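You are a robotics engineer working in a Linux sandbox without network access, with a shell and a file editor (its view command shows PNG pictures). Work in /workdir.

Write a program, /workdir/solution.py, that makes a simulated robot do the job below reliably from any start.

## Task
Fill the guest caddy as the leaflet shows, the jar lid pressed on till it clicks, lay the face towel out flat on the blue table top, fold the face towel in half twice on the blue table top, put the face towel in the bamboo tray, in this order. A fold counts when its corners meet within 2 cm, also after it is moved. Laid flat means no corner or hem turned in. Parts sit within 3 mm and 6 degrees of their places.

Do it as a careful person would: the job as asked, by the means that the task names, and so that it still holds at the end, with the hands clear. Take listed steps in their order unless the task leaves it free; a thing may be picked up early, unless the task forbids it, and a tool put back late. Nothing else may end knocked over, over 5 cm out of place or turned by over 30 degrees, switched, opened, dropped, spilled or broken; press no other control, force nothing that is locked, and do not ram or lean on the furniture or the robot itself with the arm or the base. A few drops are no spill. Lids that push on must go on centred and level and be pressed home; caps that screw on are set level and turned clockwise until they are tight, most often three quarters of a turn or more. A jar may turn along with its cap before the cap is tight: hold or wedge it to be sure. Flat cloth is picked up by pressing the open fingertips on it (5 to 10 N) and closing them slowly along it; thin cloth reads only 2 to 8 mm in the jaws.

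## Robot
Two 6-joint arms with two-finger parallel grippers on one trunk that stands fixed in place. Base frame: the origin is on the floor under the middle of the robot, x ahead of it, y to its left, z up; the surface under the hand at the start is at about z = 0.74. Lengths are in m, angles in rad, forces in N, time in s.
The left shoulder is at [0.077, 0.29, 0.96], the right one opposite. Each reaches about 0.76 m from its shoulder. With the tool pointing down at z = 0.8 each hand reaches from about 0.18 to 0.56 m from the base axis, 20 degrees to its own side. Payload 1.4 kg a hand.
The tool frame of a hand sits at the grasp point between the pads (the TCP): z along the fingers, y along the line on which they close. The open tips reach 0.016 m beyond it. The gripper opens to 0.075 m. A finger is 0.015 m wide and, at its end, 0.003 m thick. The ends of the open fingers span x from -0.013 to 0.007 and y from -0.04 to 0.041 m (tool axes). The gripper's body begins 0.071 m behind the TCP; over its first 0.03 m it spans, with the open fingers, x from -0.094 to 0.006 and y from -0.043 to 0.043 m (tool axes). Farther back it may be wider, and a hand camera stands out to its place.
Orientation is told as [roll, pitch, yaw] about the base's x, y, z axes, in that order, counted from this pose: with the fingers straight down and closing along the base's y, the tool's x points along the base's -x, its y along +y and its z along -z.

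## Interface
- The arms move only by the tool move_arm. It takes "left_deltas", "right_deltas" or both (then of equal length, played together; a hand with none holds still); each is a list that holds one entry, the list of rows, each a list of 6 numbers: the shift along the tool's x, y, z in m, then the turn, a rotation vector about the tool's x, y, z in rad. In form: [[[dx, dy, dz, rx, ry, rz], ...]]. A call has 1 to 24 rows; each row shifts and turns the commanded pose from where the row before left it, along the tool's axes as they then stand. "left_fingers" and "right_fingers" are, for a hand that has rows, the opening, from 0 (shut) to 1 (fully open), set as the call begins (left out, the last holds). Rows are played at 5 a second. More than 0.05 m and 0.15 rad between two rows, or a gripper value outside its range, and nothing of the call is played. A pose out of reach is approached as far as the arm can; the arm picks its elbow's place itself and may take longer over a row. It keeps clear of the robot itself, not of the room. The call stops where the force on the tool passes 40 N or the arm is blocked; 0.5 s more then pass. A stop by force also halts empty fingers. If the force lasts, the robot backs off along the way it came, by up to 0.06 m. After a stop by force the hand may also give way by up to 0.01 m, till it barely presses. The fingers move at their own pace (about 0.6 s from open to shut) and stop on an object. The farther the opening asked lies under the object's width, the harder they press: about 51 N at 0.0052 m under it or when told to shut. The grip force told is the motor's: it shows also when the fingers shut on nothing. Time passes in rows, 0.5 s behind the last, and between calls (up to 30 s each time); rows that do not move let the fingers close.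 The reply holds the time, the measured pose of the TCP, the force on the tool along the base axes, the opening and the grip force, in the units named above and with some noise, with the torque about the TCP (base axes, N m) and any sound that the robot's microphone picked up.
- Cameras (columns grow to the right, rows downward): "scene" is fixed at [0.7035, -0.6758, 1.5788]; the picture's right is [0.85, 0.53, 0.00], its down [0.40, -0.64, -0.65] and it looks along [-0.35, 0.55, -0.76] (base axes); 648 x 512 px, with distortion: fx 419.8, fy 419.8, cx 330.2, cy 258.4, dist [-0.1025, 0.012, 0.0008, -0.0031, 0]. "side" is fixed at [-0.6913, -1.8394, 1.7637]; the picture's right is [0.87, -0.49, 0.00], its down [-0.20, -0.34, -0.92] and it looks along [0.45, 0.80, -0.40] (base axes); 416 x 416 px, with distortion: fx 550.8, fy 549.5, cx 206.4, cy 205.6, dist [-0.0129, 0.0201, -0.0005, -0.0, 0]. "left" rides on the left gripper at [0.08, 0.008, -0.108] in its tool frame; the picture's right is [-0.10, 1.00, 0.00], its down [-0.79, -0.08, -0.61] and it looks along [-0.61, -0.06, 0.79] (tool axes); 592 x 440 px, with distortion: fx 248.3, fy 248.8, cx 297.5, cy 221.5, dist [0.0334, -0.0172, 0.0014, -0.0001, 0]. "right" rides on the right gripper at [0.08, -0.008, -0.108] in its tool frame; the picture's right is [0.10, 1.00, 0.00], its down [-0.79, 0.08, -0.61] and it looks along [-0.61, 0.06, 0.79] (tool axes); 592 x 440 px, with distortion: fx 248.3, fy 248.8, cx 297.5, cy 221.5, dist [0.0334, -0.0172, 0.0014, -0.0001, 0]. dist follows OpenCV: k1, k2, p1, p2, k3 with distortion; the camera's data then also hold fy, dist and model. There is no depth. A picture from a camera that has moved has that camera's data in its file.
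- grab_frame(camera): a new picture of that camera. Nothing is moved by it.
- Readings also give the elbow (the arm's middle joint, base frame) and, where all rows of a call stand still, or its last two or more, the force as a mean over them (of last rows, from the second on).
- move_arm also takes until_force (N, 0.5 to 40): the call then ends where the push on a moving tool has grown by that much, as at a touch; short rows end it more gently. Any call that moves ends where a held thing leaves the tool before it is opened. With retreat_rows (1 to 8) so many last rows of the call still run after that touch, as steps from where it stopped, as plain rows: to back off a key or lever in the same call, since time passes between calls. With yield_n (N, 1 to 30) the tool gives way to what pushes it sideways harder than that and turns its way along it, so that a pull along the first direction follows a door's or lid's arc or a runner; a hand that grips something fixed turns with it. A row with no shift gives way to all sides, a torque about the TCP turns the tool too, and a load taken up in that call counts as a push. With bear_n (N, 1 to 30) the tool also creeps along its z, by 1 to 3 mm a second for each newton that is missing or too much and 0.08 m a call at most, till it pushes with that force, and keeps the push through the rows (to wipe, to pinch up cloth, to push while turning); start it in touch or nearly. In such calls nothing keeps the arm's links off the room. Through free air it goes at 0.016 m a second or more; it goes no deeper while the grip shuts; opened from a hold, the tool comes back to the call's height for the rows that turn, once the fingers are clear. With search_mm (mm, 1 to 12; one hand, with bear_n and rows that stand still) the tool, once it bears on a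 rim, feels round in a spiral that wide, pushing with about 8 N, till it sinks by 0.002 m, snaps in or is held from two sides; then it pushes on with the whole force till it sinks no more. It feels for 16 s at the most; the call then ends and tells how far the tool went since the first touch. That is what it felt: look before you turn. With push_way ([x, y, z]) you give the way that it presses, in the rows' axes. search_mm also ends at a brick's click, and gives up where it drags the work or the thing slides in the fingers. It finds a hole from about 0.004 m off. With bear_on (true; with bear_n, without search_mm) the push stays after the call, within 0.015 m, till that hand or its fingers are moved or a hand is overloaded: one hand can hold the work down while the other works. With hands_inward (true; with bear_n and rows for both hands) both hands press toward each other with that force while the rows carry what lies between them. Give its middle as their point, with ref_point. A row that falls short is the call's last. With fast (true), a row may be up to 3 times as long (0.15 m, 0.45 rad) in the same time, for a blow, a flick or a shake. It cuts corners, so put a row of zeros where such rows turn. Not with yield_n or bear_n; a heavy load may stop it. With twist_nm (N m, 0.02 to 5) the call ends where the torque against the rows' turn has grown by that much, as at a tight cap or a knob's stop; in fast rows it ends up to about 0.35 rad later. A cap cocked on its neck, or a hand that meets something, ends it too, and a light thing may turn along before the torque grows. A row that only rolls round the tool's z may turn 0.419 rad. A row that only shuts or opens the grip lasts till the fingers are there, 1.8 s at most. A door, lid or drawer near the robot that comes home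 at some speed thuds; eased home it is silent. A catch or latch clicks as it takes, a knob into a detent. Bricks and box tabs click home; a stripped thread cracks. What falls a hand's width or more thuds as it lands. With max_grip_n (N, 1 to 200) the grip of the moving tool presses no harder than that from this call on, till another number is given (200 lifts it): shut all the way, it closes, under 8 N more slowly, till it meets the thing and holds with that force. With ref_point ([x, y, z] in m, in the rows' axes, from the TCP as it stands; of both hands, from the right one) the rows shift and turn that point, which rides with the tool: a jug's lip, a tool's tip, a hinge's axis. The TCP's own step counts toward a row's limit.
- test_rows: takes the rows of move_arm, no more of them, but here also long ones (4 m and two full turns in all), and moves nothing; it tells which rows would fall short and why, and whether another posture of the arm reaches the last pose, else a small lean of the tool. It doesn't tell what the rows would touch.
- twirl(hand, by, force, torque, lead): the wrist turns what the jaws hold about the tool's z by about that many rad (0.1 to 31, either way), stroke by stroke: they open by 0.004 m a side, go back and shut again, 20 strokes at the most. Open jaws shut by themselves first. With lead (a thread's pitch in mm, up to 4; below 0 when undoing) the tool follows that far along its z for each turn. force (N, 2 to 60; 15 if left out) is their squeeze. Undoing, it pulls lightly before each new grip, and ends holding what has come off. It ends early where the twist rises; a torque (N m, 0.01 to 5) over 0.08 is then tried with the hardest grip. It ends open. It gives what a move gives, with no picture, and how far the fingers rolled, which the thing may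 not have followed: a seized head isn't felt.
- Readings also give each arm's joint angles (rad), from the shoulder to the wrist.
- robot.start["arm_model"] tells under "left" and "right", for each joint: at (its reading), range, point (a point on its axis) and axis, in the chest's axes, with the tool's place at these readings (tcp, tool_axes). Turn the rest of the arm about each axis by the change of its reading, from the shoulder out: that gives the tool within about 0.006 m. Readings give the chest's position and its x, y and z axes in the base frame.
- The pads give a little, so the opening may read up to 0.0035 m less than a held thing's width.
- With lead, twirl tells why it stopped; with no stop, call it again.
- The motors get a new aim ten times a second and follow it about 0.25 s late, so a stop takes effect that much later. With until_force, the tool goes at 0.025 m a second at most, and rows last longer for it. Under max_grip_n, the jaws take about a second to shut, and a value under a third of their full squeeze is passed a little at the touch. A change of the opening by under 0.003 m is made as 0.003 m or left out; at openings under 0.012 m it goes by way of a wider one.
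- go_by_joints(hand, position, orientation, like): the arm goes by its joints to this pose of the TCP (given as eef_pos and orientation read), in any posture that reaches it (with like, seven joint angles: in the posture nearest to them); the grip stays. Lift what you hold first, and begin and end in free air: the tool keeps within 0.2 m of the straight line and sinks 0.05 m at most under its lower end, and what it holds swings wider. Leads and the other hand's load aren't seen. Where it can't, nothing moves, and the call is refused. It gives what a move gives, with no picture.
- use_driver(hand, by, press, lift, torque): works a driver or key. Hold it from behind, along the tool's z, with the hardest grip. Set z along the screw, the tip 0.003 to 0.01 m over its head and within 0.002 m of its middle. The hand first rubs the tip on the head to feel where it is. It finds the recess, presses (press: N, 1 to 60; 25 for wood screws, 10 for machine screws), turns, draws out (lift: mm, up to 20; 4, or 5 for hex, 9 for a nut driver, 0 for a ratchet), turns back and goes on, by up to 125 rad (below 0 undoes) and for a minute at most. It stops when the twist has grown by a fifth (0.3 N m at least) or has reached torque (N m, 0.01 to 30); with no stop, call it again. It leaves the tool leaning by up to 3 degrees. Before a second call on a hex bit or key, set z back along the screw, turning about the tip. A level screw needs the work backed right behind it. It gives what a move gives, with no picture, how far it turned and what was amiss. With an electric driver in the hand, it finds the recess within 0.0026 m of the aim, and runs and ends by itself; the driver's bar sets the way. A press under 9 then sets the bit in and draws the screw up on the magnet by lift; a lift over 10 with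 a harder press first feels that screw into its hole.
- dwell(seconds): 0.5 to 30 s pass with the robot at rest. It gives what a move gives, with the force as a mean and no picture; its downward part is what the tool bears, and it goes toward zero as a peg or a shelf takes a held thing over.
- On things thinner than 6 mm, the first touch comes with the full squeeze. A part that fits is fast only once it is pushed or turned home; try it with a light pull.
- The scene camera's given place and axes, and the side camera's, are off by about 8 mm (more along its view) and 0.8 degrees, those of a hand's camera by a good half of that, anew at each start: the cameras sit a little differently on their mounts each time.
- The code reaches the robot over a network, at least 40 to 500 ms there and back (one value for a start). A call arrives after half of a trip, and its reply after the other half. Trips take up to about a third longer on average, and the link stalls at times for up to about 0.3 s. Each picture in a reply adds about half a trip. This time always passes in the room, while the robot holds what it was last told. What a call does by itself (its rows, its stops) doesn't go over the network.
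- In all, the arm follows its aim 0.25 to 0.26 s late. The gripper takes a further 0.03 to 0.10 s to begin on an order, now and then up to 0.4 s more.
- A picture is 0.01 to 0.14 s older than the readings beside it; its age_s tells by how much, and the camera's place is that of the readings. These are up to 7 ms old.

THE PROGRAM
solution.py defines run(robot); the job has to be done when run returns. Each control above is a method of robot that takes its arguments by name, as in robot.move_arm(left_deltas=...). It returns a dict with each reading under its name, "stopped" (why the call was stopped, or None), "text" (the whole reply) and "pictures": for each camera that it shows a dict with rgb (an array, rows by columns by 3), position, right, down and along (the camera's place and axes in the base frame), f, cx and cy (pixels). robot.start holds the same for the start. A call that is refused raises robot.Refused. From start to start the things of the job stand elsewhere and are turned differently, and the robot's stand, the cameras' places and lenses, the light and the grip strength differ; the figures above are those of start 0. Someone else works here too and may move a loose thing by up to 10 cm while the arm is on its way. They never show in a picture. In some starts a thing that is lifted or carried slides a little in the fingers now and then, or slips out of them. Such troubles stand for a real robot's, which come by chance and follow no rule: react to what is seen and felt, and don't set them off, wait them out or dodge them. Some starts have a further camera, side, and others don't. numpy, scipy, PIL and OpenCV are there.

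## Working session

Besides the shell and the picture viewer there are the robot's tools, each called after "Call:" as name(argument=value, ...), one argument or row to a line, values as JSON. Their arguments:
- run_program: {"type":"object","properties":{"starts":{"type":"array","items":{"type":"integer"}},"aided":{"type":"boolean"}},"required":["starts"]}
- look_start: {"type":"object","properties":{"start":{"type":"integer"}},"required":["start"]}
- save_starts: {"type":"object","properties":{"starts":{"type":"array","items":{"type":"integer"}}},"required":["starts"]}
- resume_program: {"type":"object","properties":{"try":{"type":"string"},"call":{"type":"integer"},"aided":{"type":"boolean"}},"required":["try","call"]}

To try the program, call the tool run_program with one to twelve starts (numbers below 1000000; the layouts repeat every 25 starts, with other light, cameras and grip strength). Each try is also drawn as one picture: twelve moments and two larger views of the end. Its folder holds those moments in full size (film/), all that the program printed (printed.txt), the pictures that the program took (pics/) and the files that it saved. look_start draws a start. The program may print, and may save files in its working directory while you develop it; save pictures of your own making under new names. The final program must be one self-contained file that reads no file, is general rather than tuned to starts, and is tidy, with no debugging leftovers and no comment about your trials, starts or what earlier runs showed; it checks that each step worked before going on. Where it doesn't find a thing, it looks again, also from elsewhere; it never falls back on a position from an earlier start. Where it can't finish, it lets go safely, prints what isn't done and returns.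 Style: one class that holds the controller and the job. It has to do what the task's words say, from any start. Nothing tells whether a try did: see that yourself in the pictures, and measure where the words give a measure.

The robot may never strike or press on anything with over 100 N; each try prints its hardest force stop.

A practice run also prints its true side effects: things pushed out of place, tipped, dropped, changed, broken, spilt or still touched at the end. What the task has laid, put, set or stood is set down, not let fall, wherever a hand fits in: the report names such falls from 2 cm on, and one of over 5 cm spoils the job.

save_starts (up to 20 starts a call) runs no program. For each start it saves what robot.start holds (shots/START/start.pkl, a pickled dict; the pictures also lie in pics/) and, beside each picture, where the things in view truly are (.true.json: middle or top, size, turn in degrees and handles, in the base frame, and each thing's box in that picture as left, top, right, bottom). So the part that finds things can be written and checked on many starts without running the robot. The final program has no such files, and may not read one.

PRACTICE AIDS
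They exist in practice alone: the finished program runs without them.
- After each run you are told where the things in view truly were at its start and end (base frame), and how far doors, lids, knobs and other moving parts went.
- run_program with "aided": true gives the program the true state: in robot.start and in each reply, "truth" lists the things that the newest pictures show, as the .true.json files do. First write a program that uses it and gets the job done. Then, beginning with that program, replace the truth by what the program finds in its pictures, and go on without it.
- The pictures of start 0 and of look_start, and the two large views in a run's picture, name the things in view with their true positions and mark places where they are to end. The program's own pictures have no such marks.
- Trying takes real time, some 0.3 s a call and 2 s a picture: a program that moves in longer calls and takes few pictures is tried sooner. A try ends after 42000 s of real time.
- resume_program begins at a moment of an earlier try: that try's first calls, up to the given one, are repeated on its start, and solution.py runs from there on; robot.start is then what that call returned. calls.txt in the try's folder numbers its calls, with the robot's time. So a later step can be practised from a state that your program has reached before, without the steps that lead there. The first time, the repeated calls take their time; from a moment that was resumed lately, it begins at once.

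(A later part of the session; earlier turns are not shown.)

```bash
cd /workdir && cp -r src dev/src_081 && python - <<'E'
import sys; sys.path.insert(0,'dev')
from ed import edit
edit('src/35_cloth.py',
("""TWISTS = {-0.8: 0.0, 2.35: 0.1, 0.8: 1.2, -2.35: 1.3}
""","""TWISTS = {-0.8: 0.0, 2.35: 0.1, 0.8: 1.2, -2.35: 1.3}
# Such turns as a corner is taken and as it is put down, and their cost: first where the towel keeps
# its upper face, then where it is turned over, for which a hand that holds a side has to turn round.
TURNS = ([(twist, twist, cost) for twist, cost in TWISTS.items()],
         [(0.8, -0.8, 0.3), (-2.35, 2.35, 0.4), (2.35, -1.9, 1.4), (2.35, -1.45, 1.5), (2.35, -1.1, 1.7)])
"""))
edit('src/70_towel.py',
("""        for over in (0, 1):
            options""","""        for over, turns in enumerate(TURNS):
            options"""),
("""                for twist, cost in TWISTS.items():
                    take = self.take_spot(hand, end, twist + over * np.pi / 2)
                    put = take and self.put_spot(hand, goal, twist)
                    if put:
                        cost *= max(1.0, end.turn / 1.6)
                        options[hand].append(Record(take=take, put=put,
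                                                    cost=cost + take.cost + put.cost + 0.3 * over))
""","""                for first, last, cost in turns:
                    take = self.take_spot(hand, end, first)
                    put = take and self.put_spot(hand, goal, last)
                    if put:
                        cost = cost * max(1.0, end.turn / 1.6) + take.cost + put.cost
                        options[hand].append(Record(take=take, put=put, cost=cost))
"""),
("""        tops = {hand: np.array([(self.bearing(hand, over(hand, 0.3, 0.0)) + 2 * put.attitude[0]) / 3,
                                0.0, 0.0]) for hand, put in puts.items()}
""","""        tops = {hand: np.array([self.bearing(hand, over(hand, 0.3, 0.0)) / 3
                                + np.clip(2 / 3 * put.attitude[0], -1.2, 1.2), 0.0, 0.0])
                for hand, put in puts.items()}
"""))
E
cat dev/rs2.py; cat dev/x31r.py; cat dev/x34.py; cat dev/last.sh; sed -n 276,284p src/70_towel.py; sed -n 308,322p src/70_towel.py
```

```text
# rs.py RUN CALL exp.py 'VAR=...' : builds solution.py that goes on from the state saved just before look CALL+1
from lib import *
import base64,zlib,os
r,n,exp=sys.argv[1:4]; n=int(n); D=pickle.load(open(next(f for f in [f'/workdir/runs/{r}/log.pkl']+sorted(glob.glob('/workdir/runs/*_start'+r.split('start')[1]+'/log.pkl'))[::-1] if os.path.exists(f)),'rb')); S=states(r)
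st=pickle.loads(S[n+1]); st['arms']=D.get('arms') or GuestCaddyJob(Fake(D['start'])).arms
src=''.join(open(f).read() for f in sorted(glob.glob('/workdir/src/*.py'))+['/workdir/dev/'+x for x in ('harness.py','spy.py','xw.py')])
src+=f'''
import base64, zlib
{sys.argv[4] if len(sys.argv)>4 else ''}
def resumed(robot):
    J = GuestCaddyJob.__new__(GuestCaddyJob); vars(J).update(pickle.loads(zlib.decompress(base64.b64decode({base64.b64encode(zlib.compress(pickle.dumps(st)))!r}))))
    J.robot = robot; _T[1] = {n}; robot.calls += [('none', {{}}, {{}})] * {n}; EXTRA.update(arms=J.arms); return J
'''+open('/workdir/dev/'+exp).read()
compile(src,'x','exec'); open('/workdir/solution.py','w').write(src)
AX = np.eye(2); ORD = [None]
def stack(J, tag):
    c = tw(J)
    if ORD[0] is None: ORD[0] = np.argsort(c[:, 2]); ORD.append(c[ORD[0][0], :2])
    e = (c[ORD[0], :2] - ORD[1]) @ AX.T
    log('%-8s w%2d f' % (tag, im(norm(e[:, None] - e).max())), im(e[:, 0]), 'o', im(e[:, 1]), 'z', im(c[ORD[0], 2] - TABLE), 'tip', im((J.tip('right')[:2] - ORD[1]) @ AX.T), im(J.tip('right')[2] - TABLE)); return c
SHOTS = []
def shot(J):
    SHOTS.append(J.robot.grab_frame(camera='right')['pictures']['right']['rgb'])
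    cv2.imwrite('shots.png', np.vstack([np.hstack([s[60:360, 150:450, ::-1][::-1, ::-1] for s in (SHOTS + [SHOTS[0] * 0] * 4)[i:i + 4]]) for i in range(0, len(SHOTS), 4)]))
def jog(J, left, which, more, floor=TABLE, opening=0.0, force=2.0, pitch=None):
    "which: 1 pushes along left (o), 0 towards the robot (f)"
    h = 'right'; ahead = -turned_left(left); c = tw(J)[:, :2]
    way, aside, half = (left, ahead, 0.0045 + opening / 2) if which else (-ahead, left, 0.007)
    mid = ((c @ aside).max() + (c @ aside).min()) / 2 + (-0.003 if which else 0.003)
    first, last = (c @ way).min() - half - 0.006, (c @ way).max() - half + more
    yaw = heading(left) - np.pi / 2
    spot = Record(attitude=next([yaw, p, 0.0] for p in sorted(PITCHES, key=abs) if J.reaches(h, *[tip_at(at(mid * aside + last * way, floor + z), tool_axes(yaw, p)) for z in (0, 0.05)], opening=0.01)))
    poses = [tip_at(at(mid * aside + far * way, floor + 0.001), tool_axes(*spot.attitude)) for far in (first, last)]
    J.travel({h: raised(poses[0], 0.045)}, opening); J.settle(h, raised(poses[0], 0.012), 0.0015, 2)
    J.move({h: [poses[0]]}, step=0.008, press=force, rest=1); stack(J, 'down')
    q = J.angles(h)
    for _ in range(2):
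        p, axes = J.pose(h); want = inverse(J.true_arm(h), at(poses[1][0][:2], p[2]), axes, J.angles(h))[0]
        if norm(p[:2] - poses[1][0][:2]) < 0.002: break
        before, after = J.lead(h, [J.angles(h), want]); change = want - J.angles(h) + 0.7 * (after - before)
        n = int(norm(p[:2] - poses[1][0][:2]) / 0.006) + 1
        J.play({h: [J.aims[h] + share * change for share in [*np.arange(1, n + 1) / n, 1, 1]]})
    stack(J, 'pushed'); shot(J)
    p, axes = J.pose(h)
    J.move({h: [(p - at(0.008 * way, -0.004), axes), (p - at(0.012 * way, -0.05), axes)]}, step=0.01, rest=2); stack(J, 'free%d' % which); shot(J)
def main(robot):
    J = resumed(robot); STEP[:] = 'x', 0
    cloth = cloth_outline([J.look('right')], QUARTER.level); q = quadrangle(cloth).corners
    AX[1] = left = leftwards(q); AX[0] = -turned_left(AX[1]); stack(J, 'start')
    exec(DO, globals(), dict(J=J, q=q, left=left))
run = tapped(main)
# the whole job with its own gates, logged against the truth
T_END = 1600
_see2, _gap, _scoop = (getattr(GuestCaddyJob, n) for n in ('see_towel', 'layer_gap', 'scoop'))
def true_w(J):
    c = tw(J); return 1.0 if c is None else norm(c[:, None, :2] - c[:, :2]).max()
def see_towel(J, *a):
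    if _T[0] > T_END + 130 * (STEP[0] in ('f1', 'f2', 'tray')): raise SystemError('limit')
    if STEP[0] == '': log('PARTS', [n + in_seat(J, n)[1:] for n in SEATS])
    return _see2(J, *a)
def scoop(J, corner, inward, *a):
    r = _scoop(J, corner, inward, *a); log('BITE', im([r[1] @ inward, r[1] @ turned_left(inward)]), 'pitch', r[0][1]); return r
def layer_gap(J, q, lie):
    g = _gap(J, q, lie); log('GAP', 'tray' if lie is STORED else 'table', [0, 0], im(g), 'true', im(true_w(J))); return g
for _n in ('see_towel', 'layer_gap', 'scoop'): setattr(GuestCaddyJob, _n, globals()[_n])
def main(robot):
    LIMIT[0] = 1000; J = GuestCaddyJob(robot)
    J.do_job(); rel(J, 'END'); log('PARTS', [n + in_seat(J, n)[1:] for n in SEATS])
run = tapped(main)
#!/bin/bash
cd /workdir; date +%T; d=$(ls -dt runs/* | head -1); echo $d; grep -vE 'settle|grip|near right' $d/log.txt | sed 's/, /,/g' | grep -vE "^  " | cut -c1-150
        return spot and Record(**vars(spot), outward=-0.018 * across)

    def pair(self, options):
        """The cheapest of each hand's options that keep the arms apart on their way; or None."""
        shares = np.linspace(0.0, 1.0, 4)
        for plan in sorted((dict(zip(options, choice)) for choice in product(*options.values())),
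                           key=plan_cost):
            takes, puts = ([getattr(plan[hand], end) for hand in HANDS] for end in ("take", "put"))
            lines = swung([spot.tip for spot in takes], [spot.tip for spot in puts], shares)
    def best_lay(self, found, square):
        """The plan for the hem that is the surest and the easiest to take; or None."""
        best = (4.0, None)
        for hem in found[:6]:
            plan = hem.doubt < best[0] - 0.2 and self.plan_lay(hem, square)
            if plan and hem.doubt + 0.4 * plan_cost(plan) < best[0]:
                best = hem.doubt + 0.4 * plan_cost(plan), plan
        return best[1]

    def lay(self, plan, square):
        """Lifts the towel by a hem till it hangs, and draws it out on the table towards the robot."""
        takes, puts = ({hand: getattr(plan[hand], end) for hand in HANDS} for end in ("take", "put"))
        ahead = unit(square[3] - square[0])
        lengths = {hand: (square[3] - puts[hand].tip[:2]) @ ahead for hand in HANDS}
        self.pinch(takes)
```

```bash
cd /workdir/dev; cat > x35r.py <<'E'
_take = GuestCaddyJob.take_spot
SIDEWAYS = []
def take_spot(J, hand, corner, twist, *a, **k):
    if hand in SIDEWAYS and twist != 2.35: return None
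    return _take(J, hand, corner, twist, *a, **k)
GuestCaddyJob.take_spot = take_spot
def main(robot):
    J = resumed(robot); LIMIT[0] = 100; square = J.towel_place(); log('square', im(square)); TURNS[0].clear()
    for hands in SEQ:
        SIDEWAYS[:] = hands
        cloth = J.see_towel(square)
        found = sorted(hems(cloth), key=lambda h: h.doubt - 5 * h.middle[0])
        plan = J.best_lay(found[:1], square) or J.best_lay(found, square)
        try: J.lay(plan, square)
        except Trouble as e: log('T', e); J.put_cloth_down(square)
    J.see_towel(square)
run = tapped(main)
E
python - <<'E'
from lib import *
print([k for k in sorted(states('081_start805')) if 370<k<392])
E
```

```text
[375, 378, 381, 384, 385]
```

```bash
cd /workdir/dev; python rs2.py 081_start805 380 x35r.py "SEQ=[['right'],['left'],['left','right'],['right'],['left'],['left','right']]" && echo ok
```

```text
ok
```

Call:
resume_program(
  try="081_start805",
  call=380,
  aided=true,
)

```text
start 805: the program ran to its end; ended at 845 s after 89 calls; force stops 0; side effects: none; picture: runs/082_start805/film.png
truly, at the start (base frame, m): tooth mug middle [0.503, 0.474, 0.782], turned 108.0 degrees; balm jar middle [0.438, 0.261, 0.767], turned 117.0 degrees; soap dish middle [0.465, 0.056, 0.753], turned 84.0 degrees; lotion bottle middle [0.424, 0.136, 0.784], turned 97.0 degrees; guest soap middle [0.595, 0.512, 0.751], turned 34.0 degrees; jar lid middle [0.36, 0.222, 0.747], turned -13.0 degrees; face towel middle [0.608, -0.051, 0.761], its own corners [[0.676, 0.053, 0.743], [0.651, -0.097, 0.743], [0.648, -0.15, 0.746], [0.486, 0.02, 0.748]], 33% lying open; blue table top top [0.68, -0.02, 0.74], turned -90.0 degrees; bamboo tray top [0.505, -0.37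, 0.745], turned -90.0 degrees; guest caddy middle [0.58, 0.29, 0.751], turned -90.0 degrees
truly, at the end (base frame, m): tooth mug middle [0.579, 0.384, 0.79], turned 119.0 degrees; balm jar middle [0.581, 0.324, 0.775], turned 116.0 degrees; soap dish middle [0.579, 0.259, 0.761], turned 90.0 degrees; lotion bottle middle [0.579, 0.197, 0.792], turned 99.0 degrees; guest soap middle [0.58, 0.258, 0.775], turned 91.0 degrees; jar lid middle [0.581, 0.324, 0.802], turned -9.0 degrees; face towel middle [0.405, -0.065, 0.751], its own corners [[0.36, -0.197, 0.756], [0.348, -0.189, 0.75], [0.379, 0.086, 0.78], [0.542, -0.053, 0.744]], 46% lying open; blue table top top [0.68, -0.02, 0.74], turned -90.0 degrees; bamboo tray top [0.505, -0.37, 0.745], turned -90.0 degrees; bamboo tray middle [0.505, -0.37, 0.751], turned -90.0 degrees; guest caddy middle [0.58, 0.29, 0.751], turned -90.0 degrees
                    ^^^^^^^^^^
AttributeError: 'NoneType' object has no attribute 'items'
```

```bash
cd /workdir/dev; ./last.sh | grep -v 'near left' | cut -c1-200; ./lks.sh 082 805 0 12 4
```

```text
00:34:05
runs/082_start805
[380 0] square [[336,100],[336,-195],[631,-195],[631,100]]
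[389 678] look [[638,-135,744],[352,-211,744],[269,61,733],[551,149,749]] open 1.0 near [296,284,284,295] wide 418 [74.9,74.9] []
[389 678] see_towel neat [0] seen 1.00 area 0.0846 [[268,64],[361,-211],[636,-135],[553,146]] sides [290,286,293,296] missing [6,3,6,1] misfit 7 rag [
[389 678] LAY {'left': ([542,131],[-1.26,0.15,0.0],[-1.59,0.0]),'right': ([616,-125],[0.25,0.45,0.0],[2.24,0.0])}
[399 698] lay.p1 [[630,-112,755],[356,-211,743],[282,77,744],[540,134,765]] open 0.95 near [262,291,264,262] wide 396 [2.7,3.9] [[543,127,756],[618,-1
[405 716] lay.end [[315,-202,751],[603,-251,743],[648,44,743],[351,75,743]] open 0.99 near [279,292,298,279] wide 414 [29.6,30.0] []
[415 740] look [[315,-202,751],[603,-251,743],[648,44,743],[351,75,743]] open 0.99 near [279,292,298,279] wide 414 [74.9,74.9] []
[415 740] see_towel neat [0] seen 1.00 area 0.0836 [[356,73],[324,-211],[604,-249],[648,41]] sides [286,283,293,295] missing [0,7,4,5] misfit 9 rag [1
[415 740] LAY {'left': ([630,29],[-0.11,0.6,0.0],[-2.69,0.0]),'right': ([590,-235],[1.36,0.45,0.0],[1.59,0.0])}
[425 757] lay.p1 [[333,-219,746],[592,-234,756],[649,30,748],[361,77,743]] open 0.94 near [259,259,270,292] wide 402 [2.7,2.7] [[637,30,755],[591,-233
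[429 772] TEXT right hand out of reach,approached as far as the arm can: row 1 (row 1: the arm can't take that pose from this posture; short by 0.0 m 
[431 775] lay.end [[613,-167,743],[372,-174,775],[361,101,776],[596,129,743]] open 0.89 near [241,241,237,237] wide 377 [29.6,29.6] []
[442 798] look [[613,-167,743],[372,-174,775],[361,101,776],[596,129,743]] open 0.89 near [241,241,237,237] wide 377 [74.9,74.9] []
[442 798] see_towel neat [] seen 1.00 area 0.0754 [[338,115],[354,-178],[612,-166],[595,125]] sides [294,258,291,258] missing [4,4,5,2] misfit 5 rag [
[442 798] LAY {'left': ([582,112],[0.05,0.3,0.0],[-2.69,0.0]),'right': ([596,-151],[0.02,0.45,0.0],[2.24,0.0])}
[453 815] lay.p1 [[610,-145,750],[375,-173,776],[369,103,776],[593,112,750]] open 0.83 near [237,237,224,224] wide 359 [2.0,3.9] [[586,114,754],[596,-
[454 818] STOP stopped in row 5 (left hand): the held thing left the tool; the commanded pose is now the measured one
[454 818] TROUBLE lay stopped in row 5 (left hand): the held thing left the tool; the commanded pose is now the measured one
[455 818] lay.end [[581,-152,835],[380,-178,775],[388,98,779],[631,56,744]] open 0.75 near [203,203,247,214] wide 343 [0.0,3.9] []
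[455 818] T stopped in row 5 (left hand): the held thing left the tool; the commanded pose is now the measured one
[455 818] STEP down 
[459 825] down.end [[360,-197,756],[348,-189,750],[379,86,780],[542,-53,744]] open 0.46 near [14,14,214,214] wide 284 [41.7,42.1] []
[469 845] look [[360,-197,756],[348,-189,750],[379,86,780],[542,-53,744]] open 0.46 near [14,14,214,214] wide 284 [74.5,74.9] []
[469 845] see_towel neat [] seen 1.00 area 0.0383 [[371,119],[324,-187],[395,-187],[559,13]] sides [310,71,259,216] missing [22,7,1,48] misfit 33 rag 
[469 845] Traceback (most recent call last):
AttributeError: 'NoneType' object has no attribute 'items'
```

View /workdir/view/a.png

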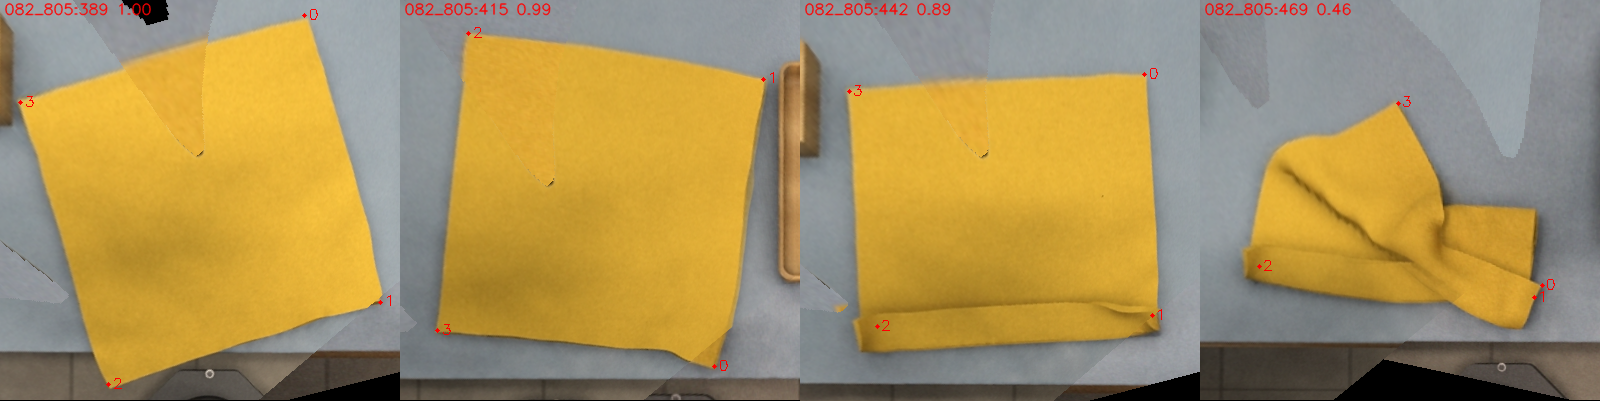

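```bash
cd /workdir/dev; grep TEXT ../runs/082_start805/log.txt | cut -c1-400; grep -n "def move" -A42 ../src/55_move.py
```

```text
[429 772] TEXT right hand out of reach, approached as far as the arm can: row 1 (row 1: the arm can't take that pose from this posture; short by 0.0 m and 0.052 rad)
75:    def move(self, paths, step=0.035, press=0.0, rest=0, **options):
76-        """Moves hands through their lists of true poses.
77-
78-        With press they then push down with that force; rest adds rows that stand still.
79-        """
80-        routes, leads, aims = self.routes(paths, step), {}, {}
81-        for hand, angles in routes.items():
82-            leads[hand] = self.lead(hand, angles)
83-            aims[hand] = list(angles + self.sag[hand] + leads[hand])[1:]
84-            if press:
85-                push = self.give(hand, angles[-1], -press * UP)
86-                aims[hand] += [aims[hand][-1] + push * share for share in (0.34, 0.67, 1.0)]
87-            aims[hand] += aims[hand][-1:] * rest
88-        stop = self.play(aims, **options)
89-        if not stop and not press and "bear_n" not in options:
90-            for hand, angles in routes.items():
91-                self.learn_joints(hand, angles, leads[hand][-1])
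92-        return stop
93-
94-    def learn_joints(self, hand, angles, lead):
95-        """Learns from where a free move has ended how the joints sag and lag; or, after a stop,
96-        where the robot's aim lies."""
97-        short = angles[-1] - self.angles(hand)
98-        if hand in self.adrift:
99-            self.aims[hand] = self.aims[hand] - short
100-            self.adrift.remove(hand)
101-            return
102-        sliding = (np.abs(lead) > 0.95 * self.lag[hand]) & (np.abs(angles[-1] - angles[0]) > 0.01)
103-        short = np.clip(short, -0.01, 0.01) * sliding
104-        self.sag[hand] = self.sag[hand] + 0.2 * short
105-        self.lag[hand] = np.clip(self.lag[hand] + 0.1 * short * np.sign(lead), 0.5 * LAG, 1.6 * LAG)
106-
107-    def give(self, hand, q, force):
108-        """How far the aim has to lie beyond the joints for the tool to push with a force."""
109-        tcp, _, *joints = forward(self.arms[hand], q)
110-        return force @ jacobian(tcp, *joints)[3:] / STIFFNESS
111-
112-    def settle(self, hand, pose, within=0.001, tries=3):
113-        """Nudges a free hand till its readings put it at the pose."""
114-        for _ in range(tries):
115-            p, axes = self.pose(hand)
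116-            if norm((pose[0] - p) * [1, 1, 0.5]) < within and norm(rotvec(pose[1] @ axes.T)) < 0.02:
117-                break
```

```bash
cd /workdir/dev; cat > x35r.py <<'E'
_take, _put, _slip = GuestCaddyJob.take_spot, GuestCaddyJob.put_spot, GuestCaddyJob.let_slip
V = {}; SHOTS = []
def take_spot(J, hand, corner, twist, *a, **k):
    if hand in V['hands'] and twist != 2.35: return None
    return _take(J, hand, corner, twist, *a, **k)
def put_spot(J, hand, corner, twist):
    if twist != .8: return _put(J, hand, corner, twist)
    yaw = heading(corner.inward) + SIDE[hand] * twist; across = -SIDE[hand] * yawed(yaw)[:2, 1]; ahead = yawed(yaw)[:2, 0]
    spot = J.spot(hand, [corner], at(corner.xy + .02 * corner.inward + BITE * across + V['shift'] * ahead, TABLE + V['z']), yaw, opening=.025, pitches=V['pitches'])
    return spot and Record(**vars(spot), outward=-V['out'][0] * ahead - V['out'][1] * across)
def shot(J):
    ims = [J.robot.grab_frame(camera=c)['pictures'][c]['rgb'] for c in ('scene', 'left', 'right')]
    SHOTS.append(np.hstack([cv2.resize(ims[0][130:330, 160:400], (480, 400))] + [i[20:420, 96:496][::-1, ::-1] for i in ims[1:]])[..., ::-1])
    cv2.imwrite('shots.png', np.vstack([np.hstack(SHOTS[i:i + 2]) for i in range(0, len(SHOTS) - 1, 2)] or SHOTS))
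def let_slip(J, *a, **k):
    rel(J, 'held'); shot(J); _slip(J, *a, **k); shot(J)
for _n in ('take_spot', 'put_spot', 'let_slip'): setattr(GuestCaddyJob, _n, globals()[_n])
def main(robot):
    J = resumed(robot); LIMIT[0] = 100; square = J.towel_place(); log('square', im(square)); TURNS[0].clear()
    for v in SEQ:
        V.update(v); TURNS[1][2:] = [(2.35, V['twist'], 1.4)]; log('V', V)
        cloth = J.see_towel(square)
        found = sorted(hems(cloth), key=lambda h: h.doubt - 5 * h.middle[0])
        plan = J.best_lay(found[:1], square) or J.best_lay(found, square)
        try: J.lay(plan, square)
        except Trouble as e: log('T', e); J.put_cloth_down(square)
run = tapped(main)
E
python rs2.py 081_start805 380 x35r.py "SEQ=[dict(hands=['right'],twist=.8,shift=.04,z=.02,pitches=(.9,.8,.7),out=(.03,.008)),dict(hands=['left']),dict(hands=['left','right']),dict(hands=['left'],twist=-1.45)]"
```

```text
(no output)
```

Call:
resume_program(
  try="081_start805",
  call=380,
  aided=true,
)

```text
start 805: the program ran to its end; ended at 725 s after 39 calls; force stops 0; side effects: none; picture: runs/083_start805/film.png
truly, at the start (base frame, m): tooth mug middle [0.503, 0.474, 0.782], turned 108.0 degrees; balm jar middle [0.438, 0.261, 0.767], turned 117.0 degrees; soap dish middle [0.465, 0.056, 0.753], turned 84.0 degrees; lotion bottle middle [0.424, 0.136, 0.784], turned 97.0 degrees; guest soap middle [0.595, 0.512, 0.751], turned 34.0 degrees; jar lid middle [0.36, 0.222, 0.747], turned -13.0 degrees; face towel middle [0.608, -0.051, 0.761], its own corners [[0.676, 0.053, 0.743], [0.651, -0.097, 0.743], [0.648, -0.15, 0.746], [0.486, 0.02, 0.748]], 33% lying open; blue table top top [0.68, -0.02, 0.74], turned -90.0 degrees;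 bamboo tray top [0.505, -0.37, 0.745], turned -90.0 degrees; guest caddy middle [0.58, 0.29, 0.751], turned -90.0 degrees
truly, at the end (base frame, m): tooth mug middle [0.579, 0.384, 0.79], turned 119.0 degrees; balm jar middle [0.581, 0.324, 0.775], turned 116.0 degrees; soap dish middle [0.579, 0.259, 0.761], turned 90.0 degrees; lotion bottle middle [0.579, 0.197, 0.792], turned 99.0 degrees; guest soap middle [0.58, 0.258, 0.775], turned 91.0 degrees; jar lid middle [0.581, 0.324, 0.802], turned -9.0 degrees; face towel middle [0.462, -0.034, 0.743], its own corners [[0.637, -0.147, 0.743], [0.356, -0.21, 0.743], [0.285, 0.079, 0.743], [0.574, 0.133, 0.75]], 100% lying open; blue table top top [0.68, -0.02, 0.74], turned -90.0 degrees; bamboo tray top [0.505, -0.37, 0.745], turned -90.0 degrees; bamboo tray middle [0.505, -0.37, 0.751], turned -90.0 degrees; guest caddy middle [0.58, 0.29, 0.751], turned -90.0 degrees
                    ^^^^^^^^^^
AttributeError: 'NoneType' object has no attribute 'items'
```

```bash
cd /workdir/dev; ./last.sh | grep -vE 'near left|look |see_towel' | cut -c1-200; cp $(ls -dt ../runs/* | head -1)/shots.png ../view/a.png
```

```text
00:37:29
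runs/083_start805
[380 0] square [[336,100],[336,-195],[631,-195],[631,100]]
[380 0] V {'hands': ['right'],'twist': 0.8,'shift': 0.04,'z': 0.02,'pitches': (0.9,0.8,0.7),'out': (0.03,0.008)}
[389 677] LAY {'left': ([542,132],[-1.24,0.15,0.0],[-1.59,0.0]),'right': ([616,-124],[0.29,0.45,0.0],[-0.01,0.7])}
[405 697] TROUBLE lay the towel is not where it was seen
[406 697] lay.end [[629,-118,751],[356,-210,743],[285,79,743],[574,133,750]] open 0.98 near [257,288,294,257] wide 406 [41.7,3.9] [[617,-123,754]]
[406 697] T the towel is not where it was seen
[406 697] STEP down 
[409 700] down.end [[637,-147,743],[356,-210,743],[285,79,743],[574,133,750]] open 1.0 near [287,288,294,287] wide 418 [41.7,42.1] []
[409 700] V {'hands': ['left'],'twist': 0.8,'shift': 0.04,'z': 0.02,'pitches': (0.9,0.8,0.7),'out': (0.03,0.008)}
[419 725] Traceback (most recent call last):
AttributeError: 'NoneType' object has no attribute 'items'
cp: cannot stat '../runs/083_start805/shots.png': No such file or directory
```

View /workdir/view/a.png

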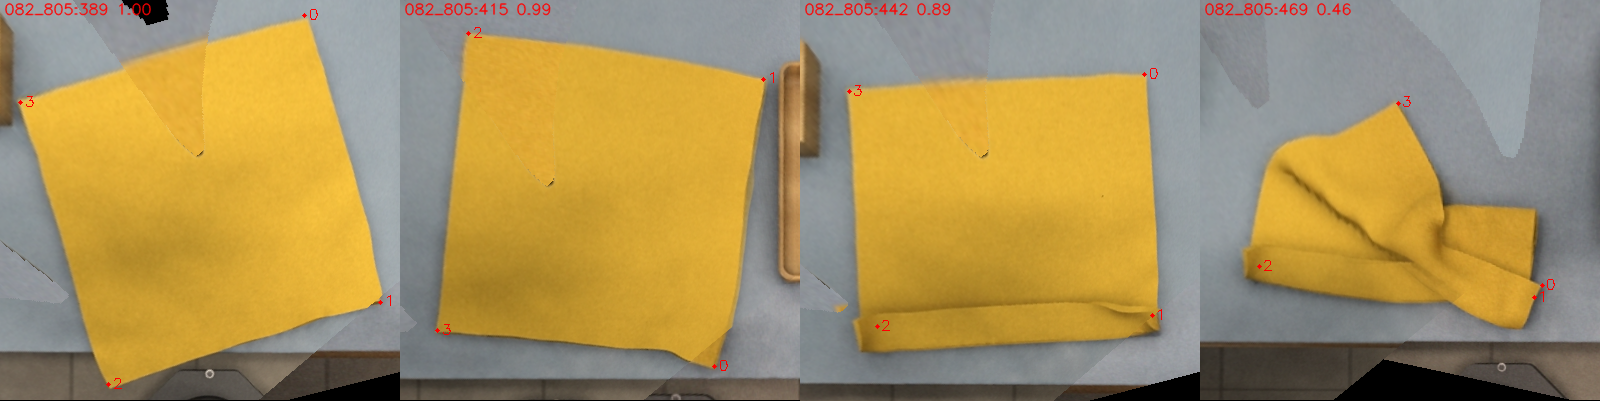

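```bash
cd /workdir/dev; python - <<'E'
s=open('x35r.py').read()
s=s.replace("""        plan = J.best_lay(found[:1], square) or J.best_lay(found, square)
        try: J.lay(plan, square)
""","""        plan = J.best_lay(found[:1], square)
        if not plan: V['hands'] = []; plan = J.best_lay(found[:1], square) or J.best_lay(found, square)
        try: J.lay(plan, square) if plan else J.spread_out(cloth, square)
""")
open('x35r.py','w').write(s)
E
python rs2.py 081_start805 380 x35r.py "SEQ=[dict(hands=['left','right'],twist=.8,shift=.04,z=.02,pitches=(.9,.8,.7),out=(.03,.008)),dict(hands=['left']),dict(hands=['right']),dict(hands=['left'],twist=-1.45),dict(hands=['left'],twist=.8)]"
```

```text
(no output)
```

Call:
resume_program(
  try="081_start805",
  call=380,
  aided=true,
)

```text
start 805: the program ran to its end; ended at 972 s after 178 calls; force stops 0; side effects: none; picture: runs/084_start805/film.png
truly, at the start (base frame, m): tooth mug middle [0.503, 0.474, 0.782], turned 108.0 degrees; balm jar middle [0.438, 0.261, 0.767], turned 117.0 degrees; soap dish middle [0.465, 0.056, 0.753], turned 84.0 degrees; lotion bottle middle [0.424, 0.136, 0.784], turned 97.0 degrees; guest soap middle [0.595, 0.512, 0.751], turned 34.0 degrees; jar lid middle [0.36, 0.222, 0.747], turned -13.0 degrees; face towel middle [0.608, -0.051, 0.761], its own corners [[0.676, 0.053, 0.743], [0.651, -0.097, 0.743], [0.648, -0.15, 0.746], [0.486, 0.02, 0.748]], 33% lying open; blue table top top [0.68, -0.02, 0.74], turned -90.0 degrees; bamboo tray top [0.505, -0.37, 0.745], turned -90.0 degrees; guest caddy middle [0.58, 0.29, 0.751], turned -90.0 degrees
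truly, at the end (base frame, m): tooth mug middle [0.579, 0.384, 0.79], turned 119.0 degrees; balm jar middle [0.581, 0.324, 0.775], turned 116.0 degrees; soap dish middle [0.579, 0.259, 0.761], turned 90.0 degrees; lotion bottle middle [0.579, 0.197, 0.792], turned 99.0 degrees; guest soap middle [0.58, 0.258, 0.775], turned 91.0 degrees; jar lid middle [0.581, 0.324, 0.802], turned -9.0 degrees; face towel middle [0.401, -0.034, 0.752], its own corners [[0.371, -0.206, 0.757], [0.448, -0.105, 0.742], [0.491, 0.028, 0.749], [0.289, 0.025, 0.741]], 52% lying open; blue table top top [0.68, -0.02, 0.74], turned -90.0 degrees; bamboo tray top [0.505, -0.37, 0.745], turned -90.0 degrees; bamboo tray middle [0.505, -0.37, 0.751], turned -90.0 degrees; guest caddy middle [0.58, 0.29, 0.751], turned -90.0 degrees
```

```bash
cd /workdir/dev; ./last.sh | grep -vE 'near left|look |see_towel' | cut -c1-200; cp $(ls -dt ../runs/* | head -1)/shots.png ../view/a.png
```

```text
00:48:33
runs/084_start805
[380 0] square [[336,100],[336,-195],[631,-195],[631,100]]
[380 0] V {'hands': ['left','right'],'twist': 0.8,'shift': 0.04,'z': 0.02,'pitches': (0.9,0.8,0.7),'out': (0.03,0.008)}
[389 678] LAY {'left': ([544,133],[-1.23,0.15,0.0],[-1.59,0.0]),'right': ([618,-123],[0.28,0.45,0.0],[-0.01,0.7])}
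[397 690] lay.p1 [[630,-113,752],[357,-213,744],[278,73,743],[541,129,769]] open 0.95 near [258,291,269,258] wide 398 [2.0,3.9] [[543,128,756],[618,-1
[402 706] held [[405,-166,758],[599,-221,743],[647,75,743],[371,86,767]] open 0.85 near [202,202,276,254] wide 382 [1.6,3.9] [[369,83,755],[393,-161,7
[411 710] lay.end [[319,-173,768],[599,-221,743],[648,75,743],[352,95,748]] open 0.96 near [270,284,297,270] wide 412 [29.6,30.0] []
[411 710] V {'hands': ['left'],'twist': 0.8,'shift': 0.04,'z': 0.02,'pitches': (0.9,0.8,0.7),'out': (0.03,0.008)}
[421 733] LAY {'left': ([625,62],[-0.1,0.6,0.0],[0.01,0.7]),'right': ([582,-202],[-1.79,0.0,0.0],[-1.56,0.0])}
[441 759] lay.p1 [[323,-190,745],[583,-209,756],[641,49,757],[357,102,748]] open 0.92 near [261,261,264,289] wide 398 [3.5,3.9] [[631,50,758],[584,-19
[446 774] held [[628,-196,743],[369,-194,758],[407,63,761],[593,80,743]] open 0.86 near [259,259,187,187] wide 354 [3.1,3.9] [[394,60,760],[370,-179,7
[455 778] lay.end [[628,-196,743],[332,-199,745],[318,85,746],[593,80,743]] open 0.98 near [278,284,275,275] wide 418 [30.4,29.6] []
[455 778] V {'hands': ['right'],'twist': 0.8,'shift': 0.04,'z': 0.02,'pitches': (0.9,0.8,0.7),'out': (0.03,0.008)}
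[465 803] LAY {'left': ([333,77],[1.58,-0.6,0.0],[0.01,0.7]),'right': ([583,84],[0.49,0.7,0.0],[-1.56,0.0])}
[476 820] lay.p1 [[649,-146,743],[359,-202,747],[336,89,765],[576,88,745]] open 0.89 near [245,292,240,240] wide 391 [2.7,3.9] [[337,67,761],[581,88,7
[481 839] held [[638,-214,743],[631,85,743],[399,63,786],[389,-191,742]] open 0.85 near [250,233,233,250] wide 367 [2.3,3.5] [[399,59,765],[378,-178,7
[490 844] lay.end [[639,-214,743],[632,85,743],[342,75,743],[356,-211,758]] open 0.97 near [283,290,286,283] wide 414 [29.6,29.6] []
[490 844] V {'hands': ['left'],'twist': -1.45,'shift': 0.04,'z': 0.02,'pitches': (0.9,0.8,0.7),'out': (0.03,0.008)}
[500 868] STEP tug (0.36,0.021)
[507 884] tug.p1 [[634,-198,754],[645,65,743],[347,79,743],[352,-214,755]] open 0.97 near [263,263,293,282] wide 405 [74.9,3.9] [[619,-200,756]]
[508 888] STEP down 
[513 901] down.end [[340,-212,750],[527,-7,747],[409,63,743],[463,10,755]] open 0.37 near [254,66,76,66] wide 284 [42.1,41.7] []
[514 901] tug.end [[340,-212,750],[527,-7,747],[409,63,743],[463,10,755]] open 0.37 near [254,66,76,66] wide 284 [42.1,41.7] []
[514 901] V {'hands': ['left'],'twist': 0.8,'shift': 0.04,'z': 0.02,'pitches': (0.9,0.8,0.7),'out': (0.03,0.008)}
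[523 921] LAY {'left': ([520,-45],[-0.69,0.45,0.0],[0.01,0.7]),'right': ([335,-193],[0.87,0.0,0.0],[1.59,0.0])}
[544 951] lay.p1 [[343,-205,754],[524,-20,755],[407,56,743],[472,-8,759]] open 0.33 near [235,53,91,53] wide 269 [3.9,4.3] [[529,-80,752],[349,-192,75
[549 967] held [[377,-190,749],[448,-105,742],[503,49,749],[312,48,752]] open 0.45 near [111,111,164,191] wide 270 [3.5,3.5] [[397,60,763],[375,-177,7
[558 971] lay.end [[371,-206,757],[448,-105,742],[491,28,749],[289,25,741]] open 0.52 near [127,127,140,202] wide 263 [29.6,29.6] []
```

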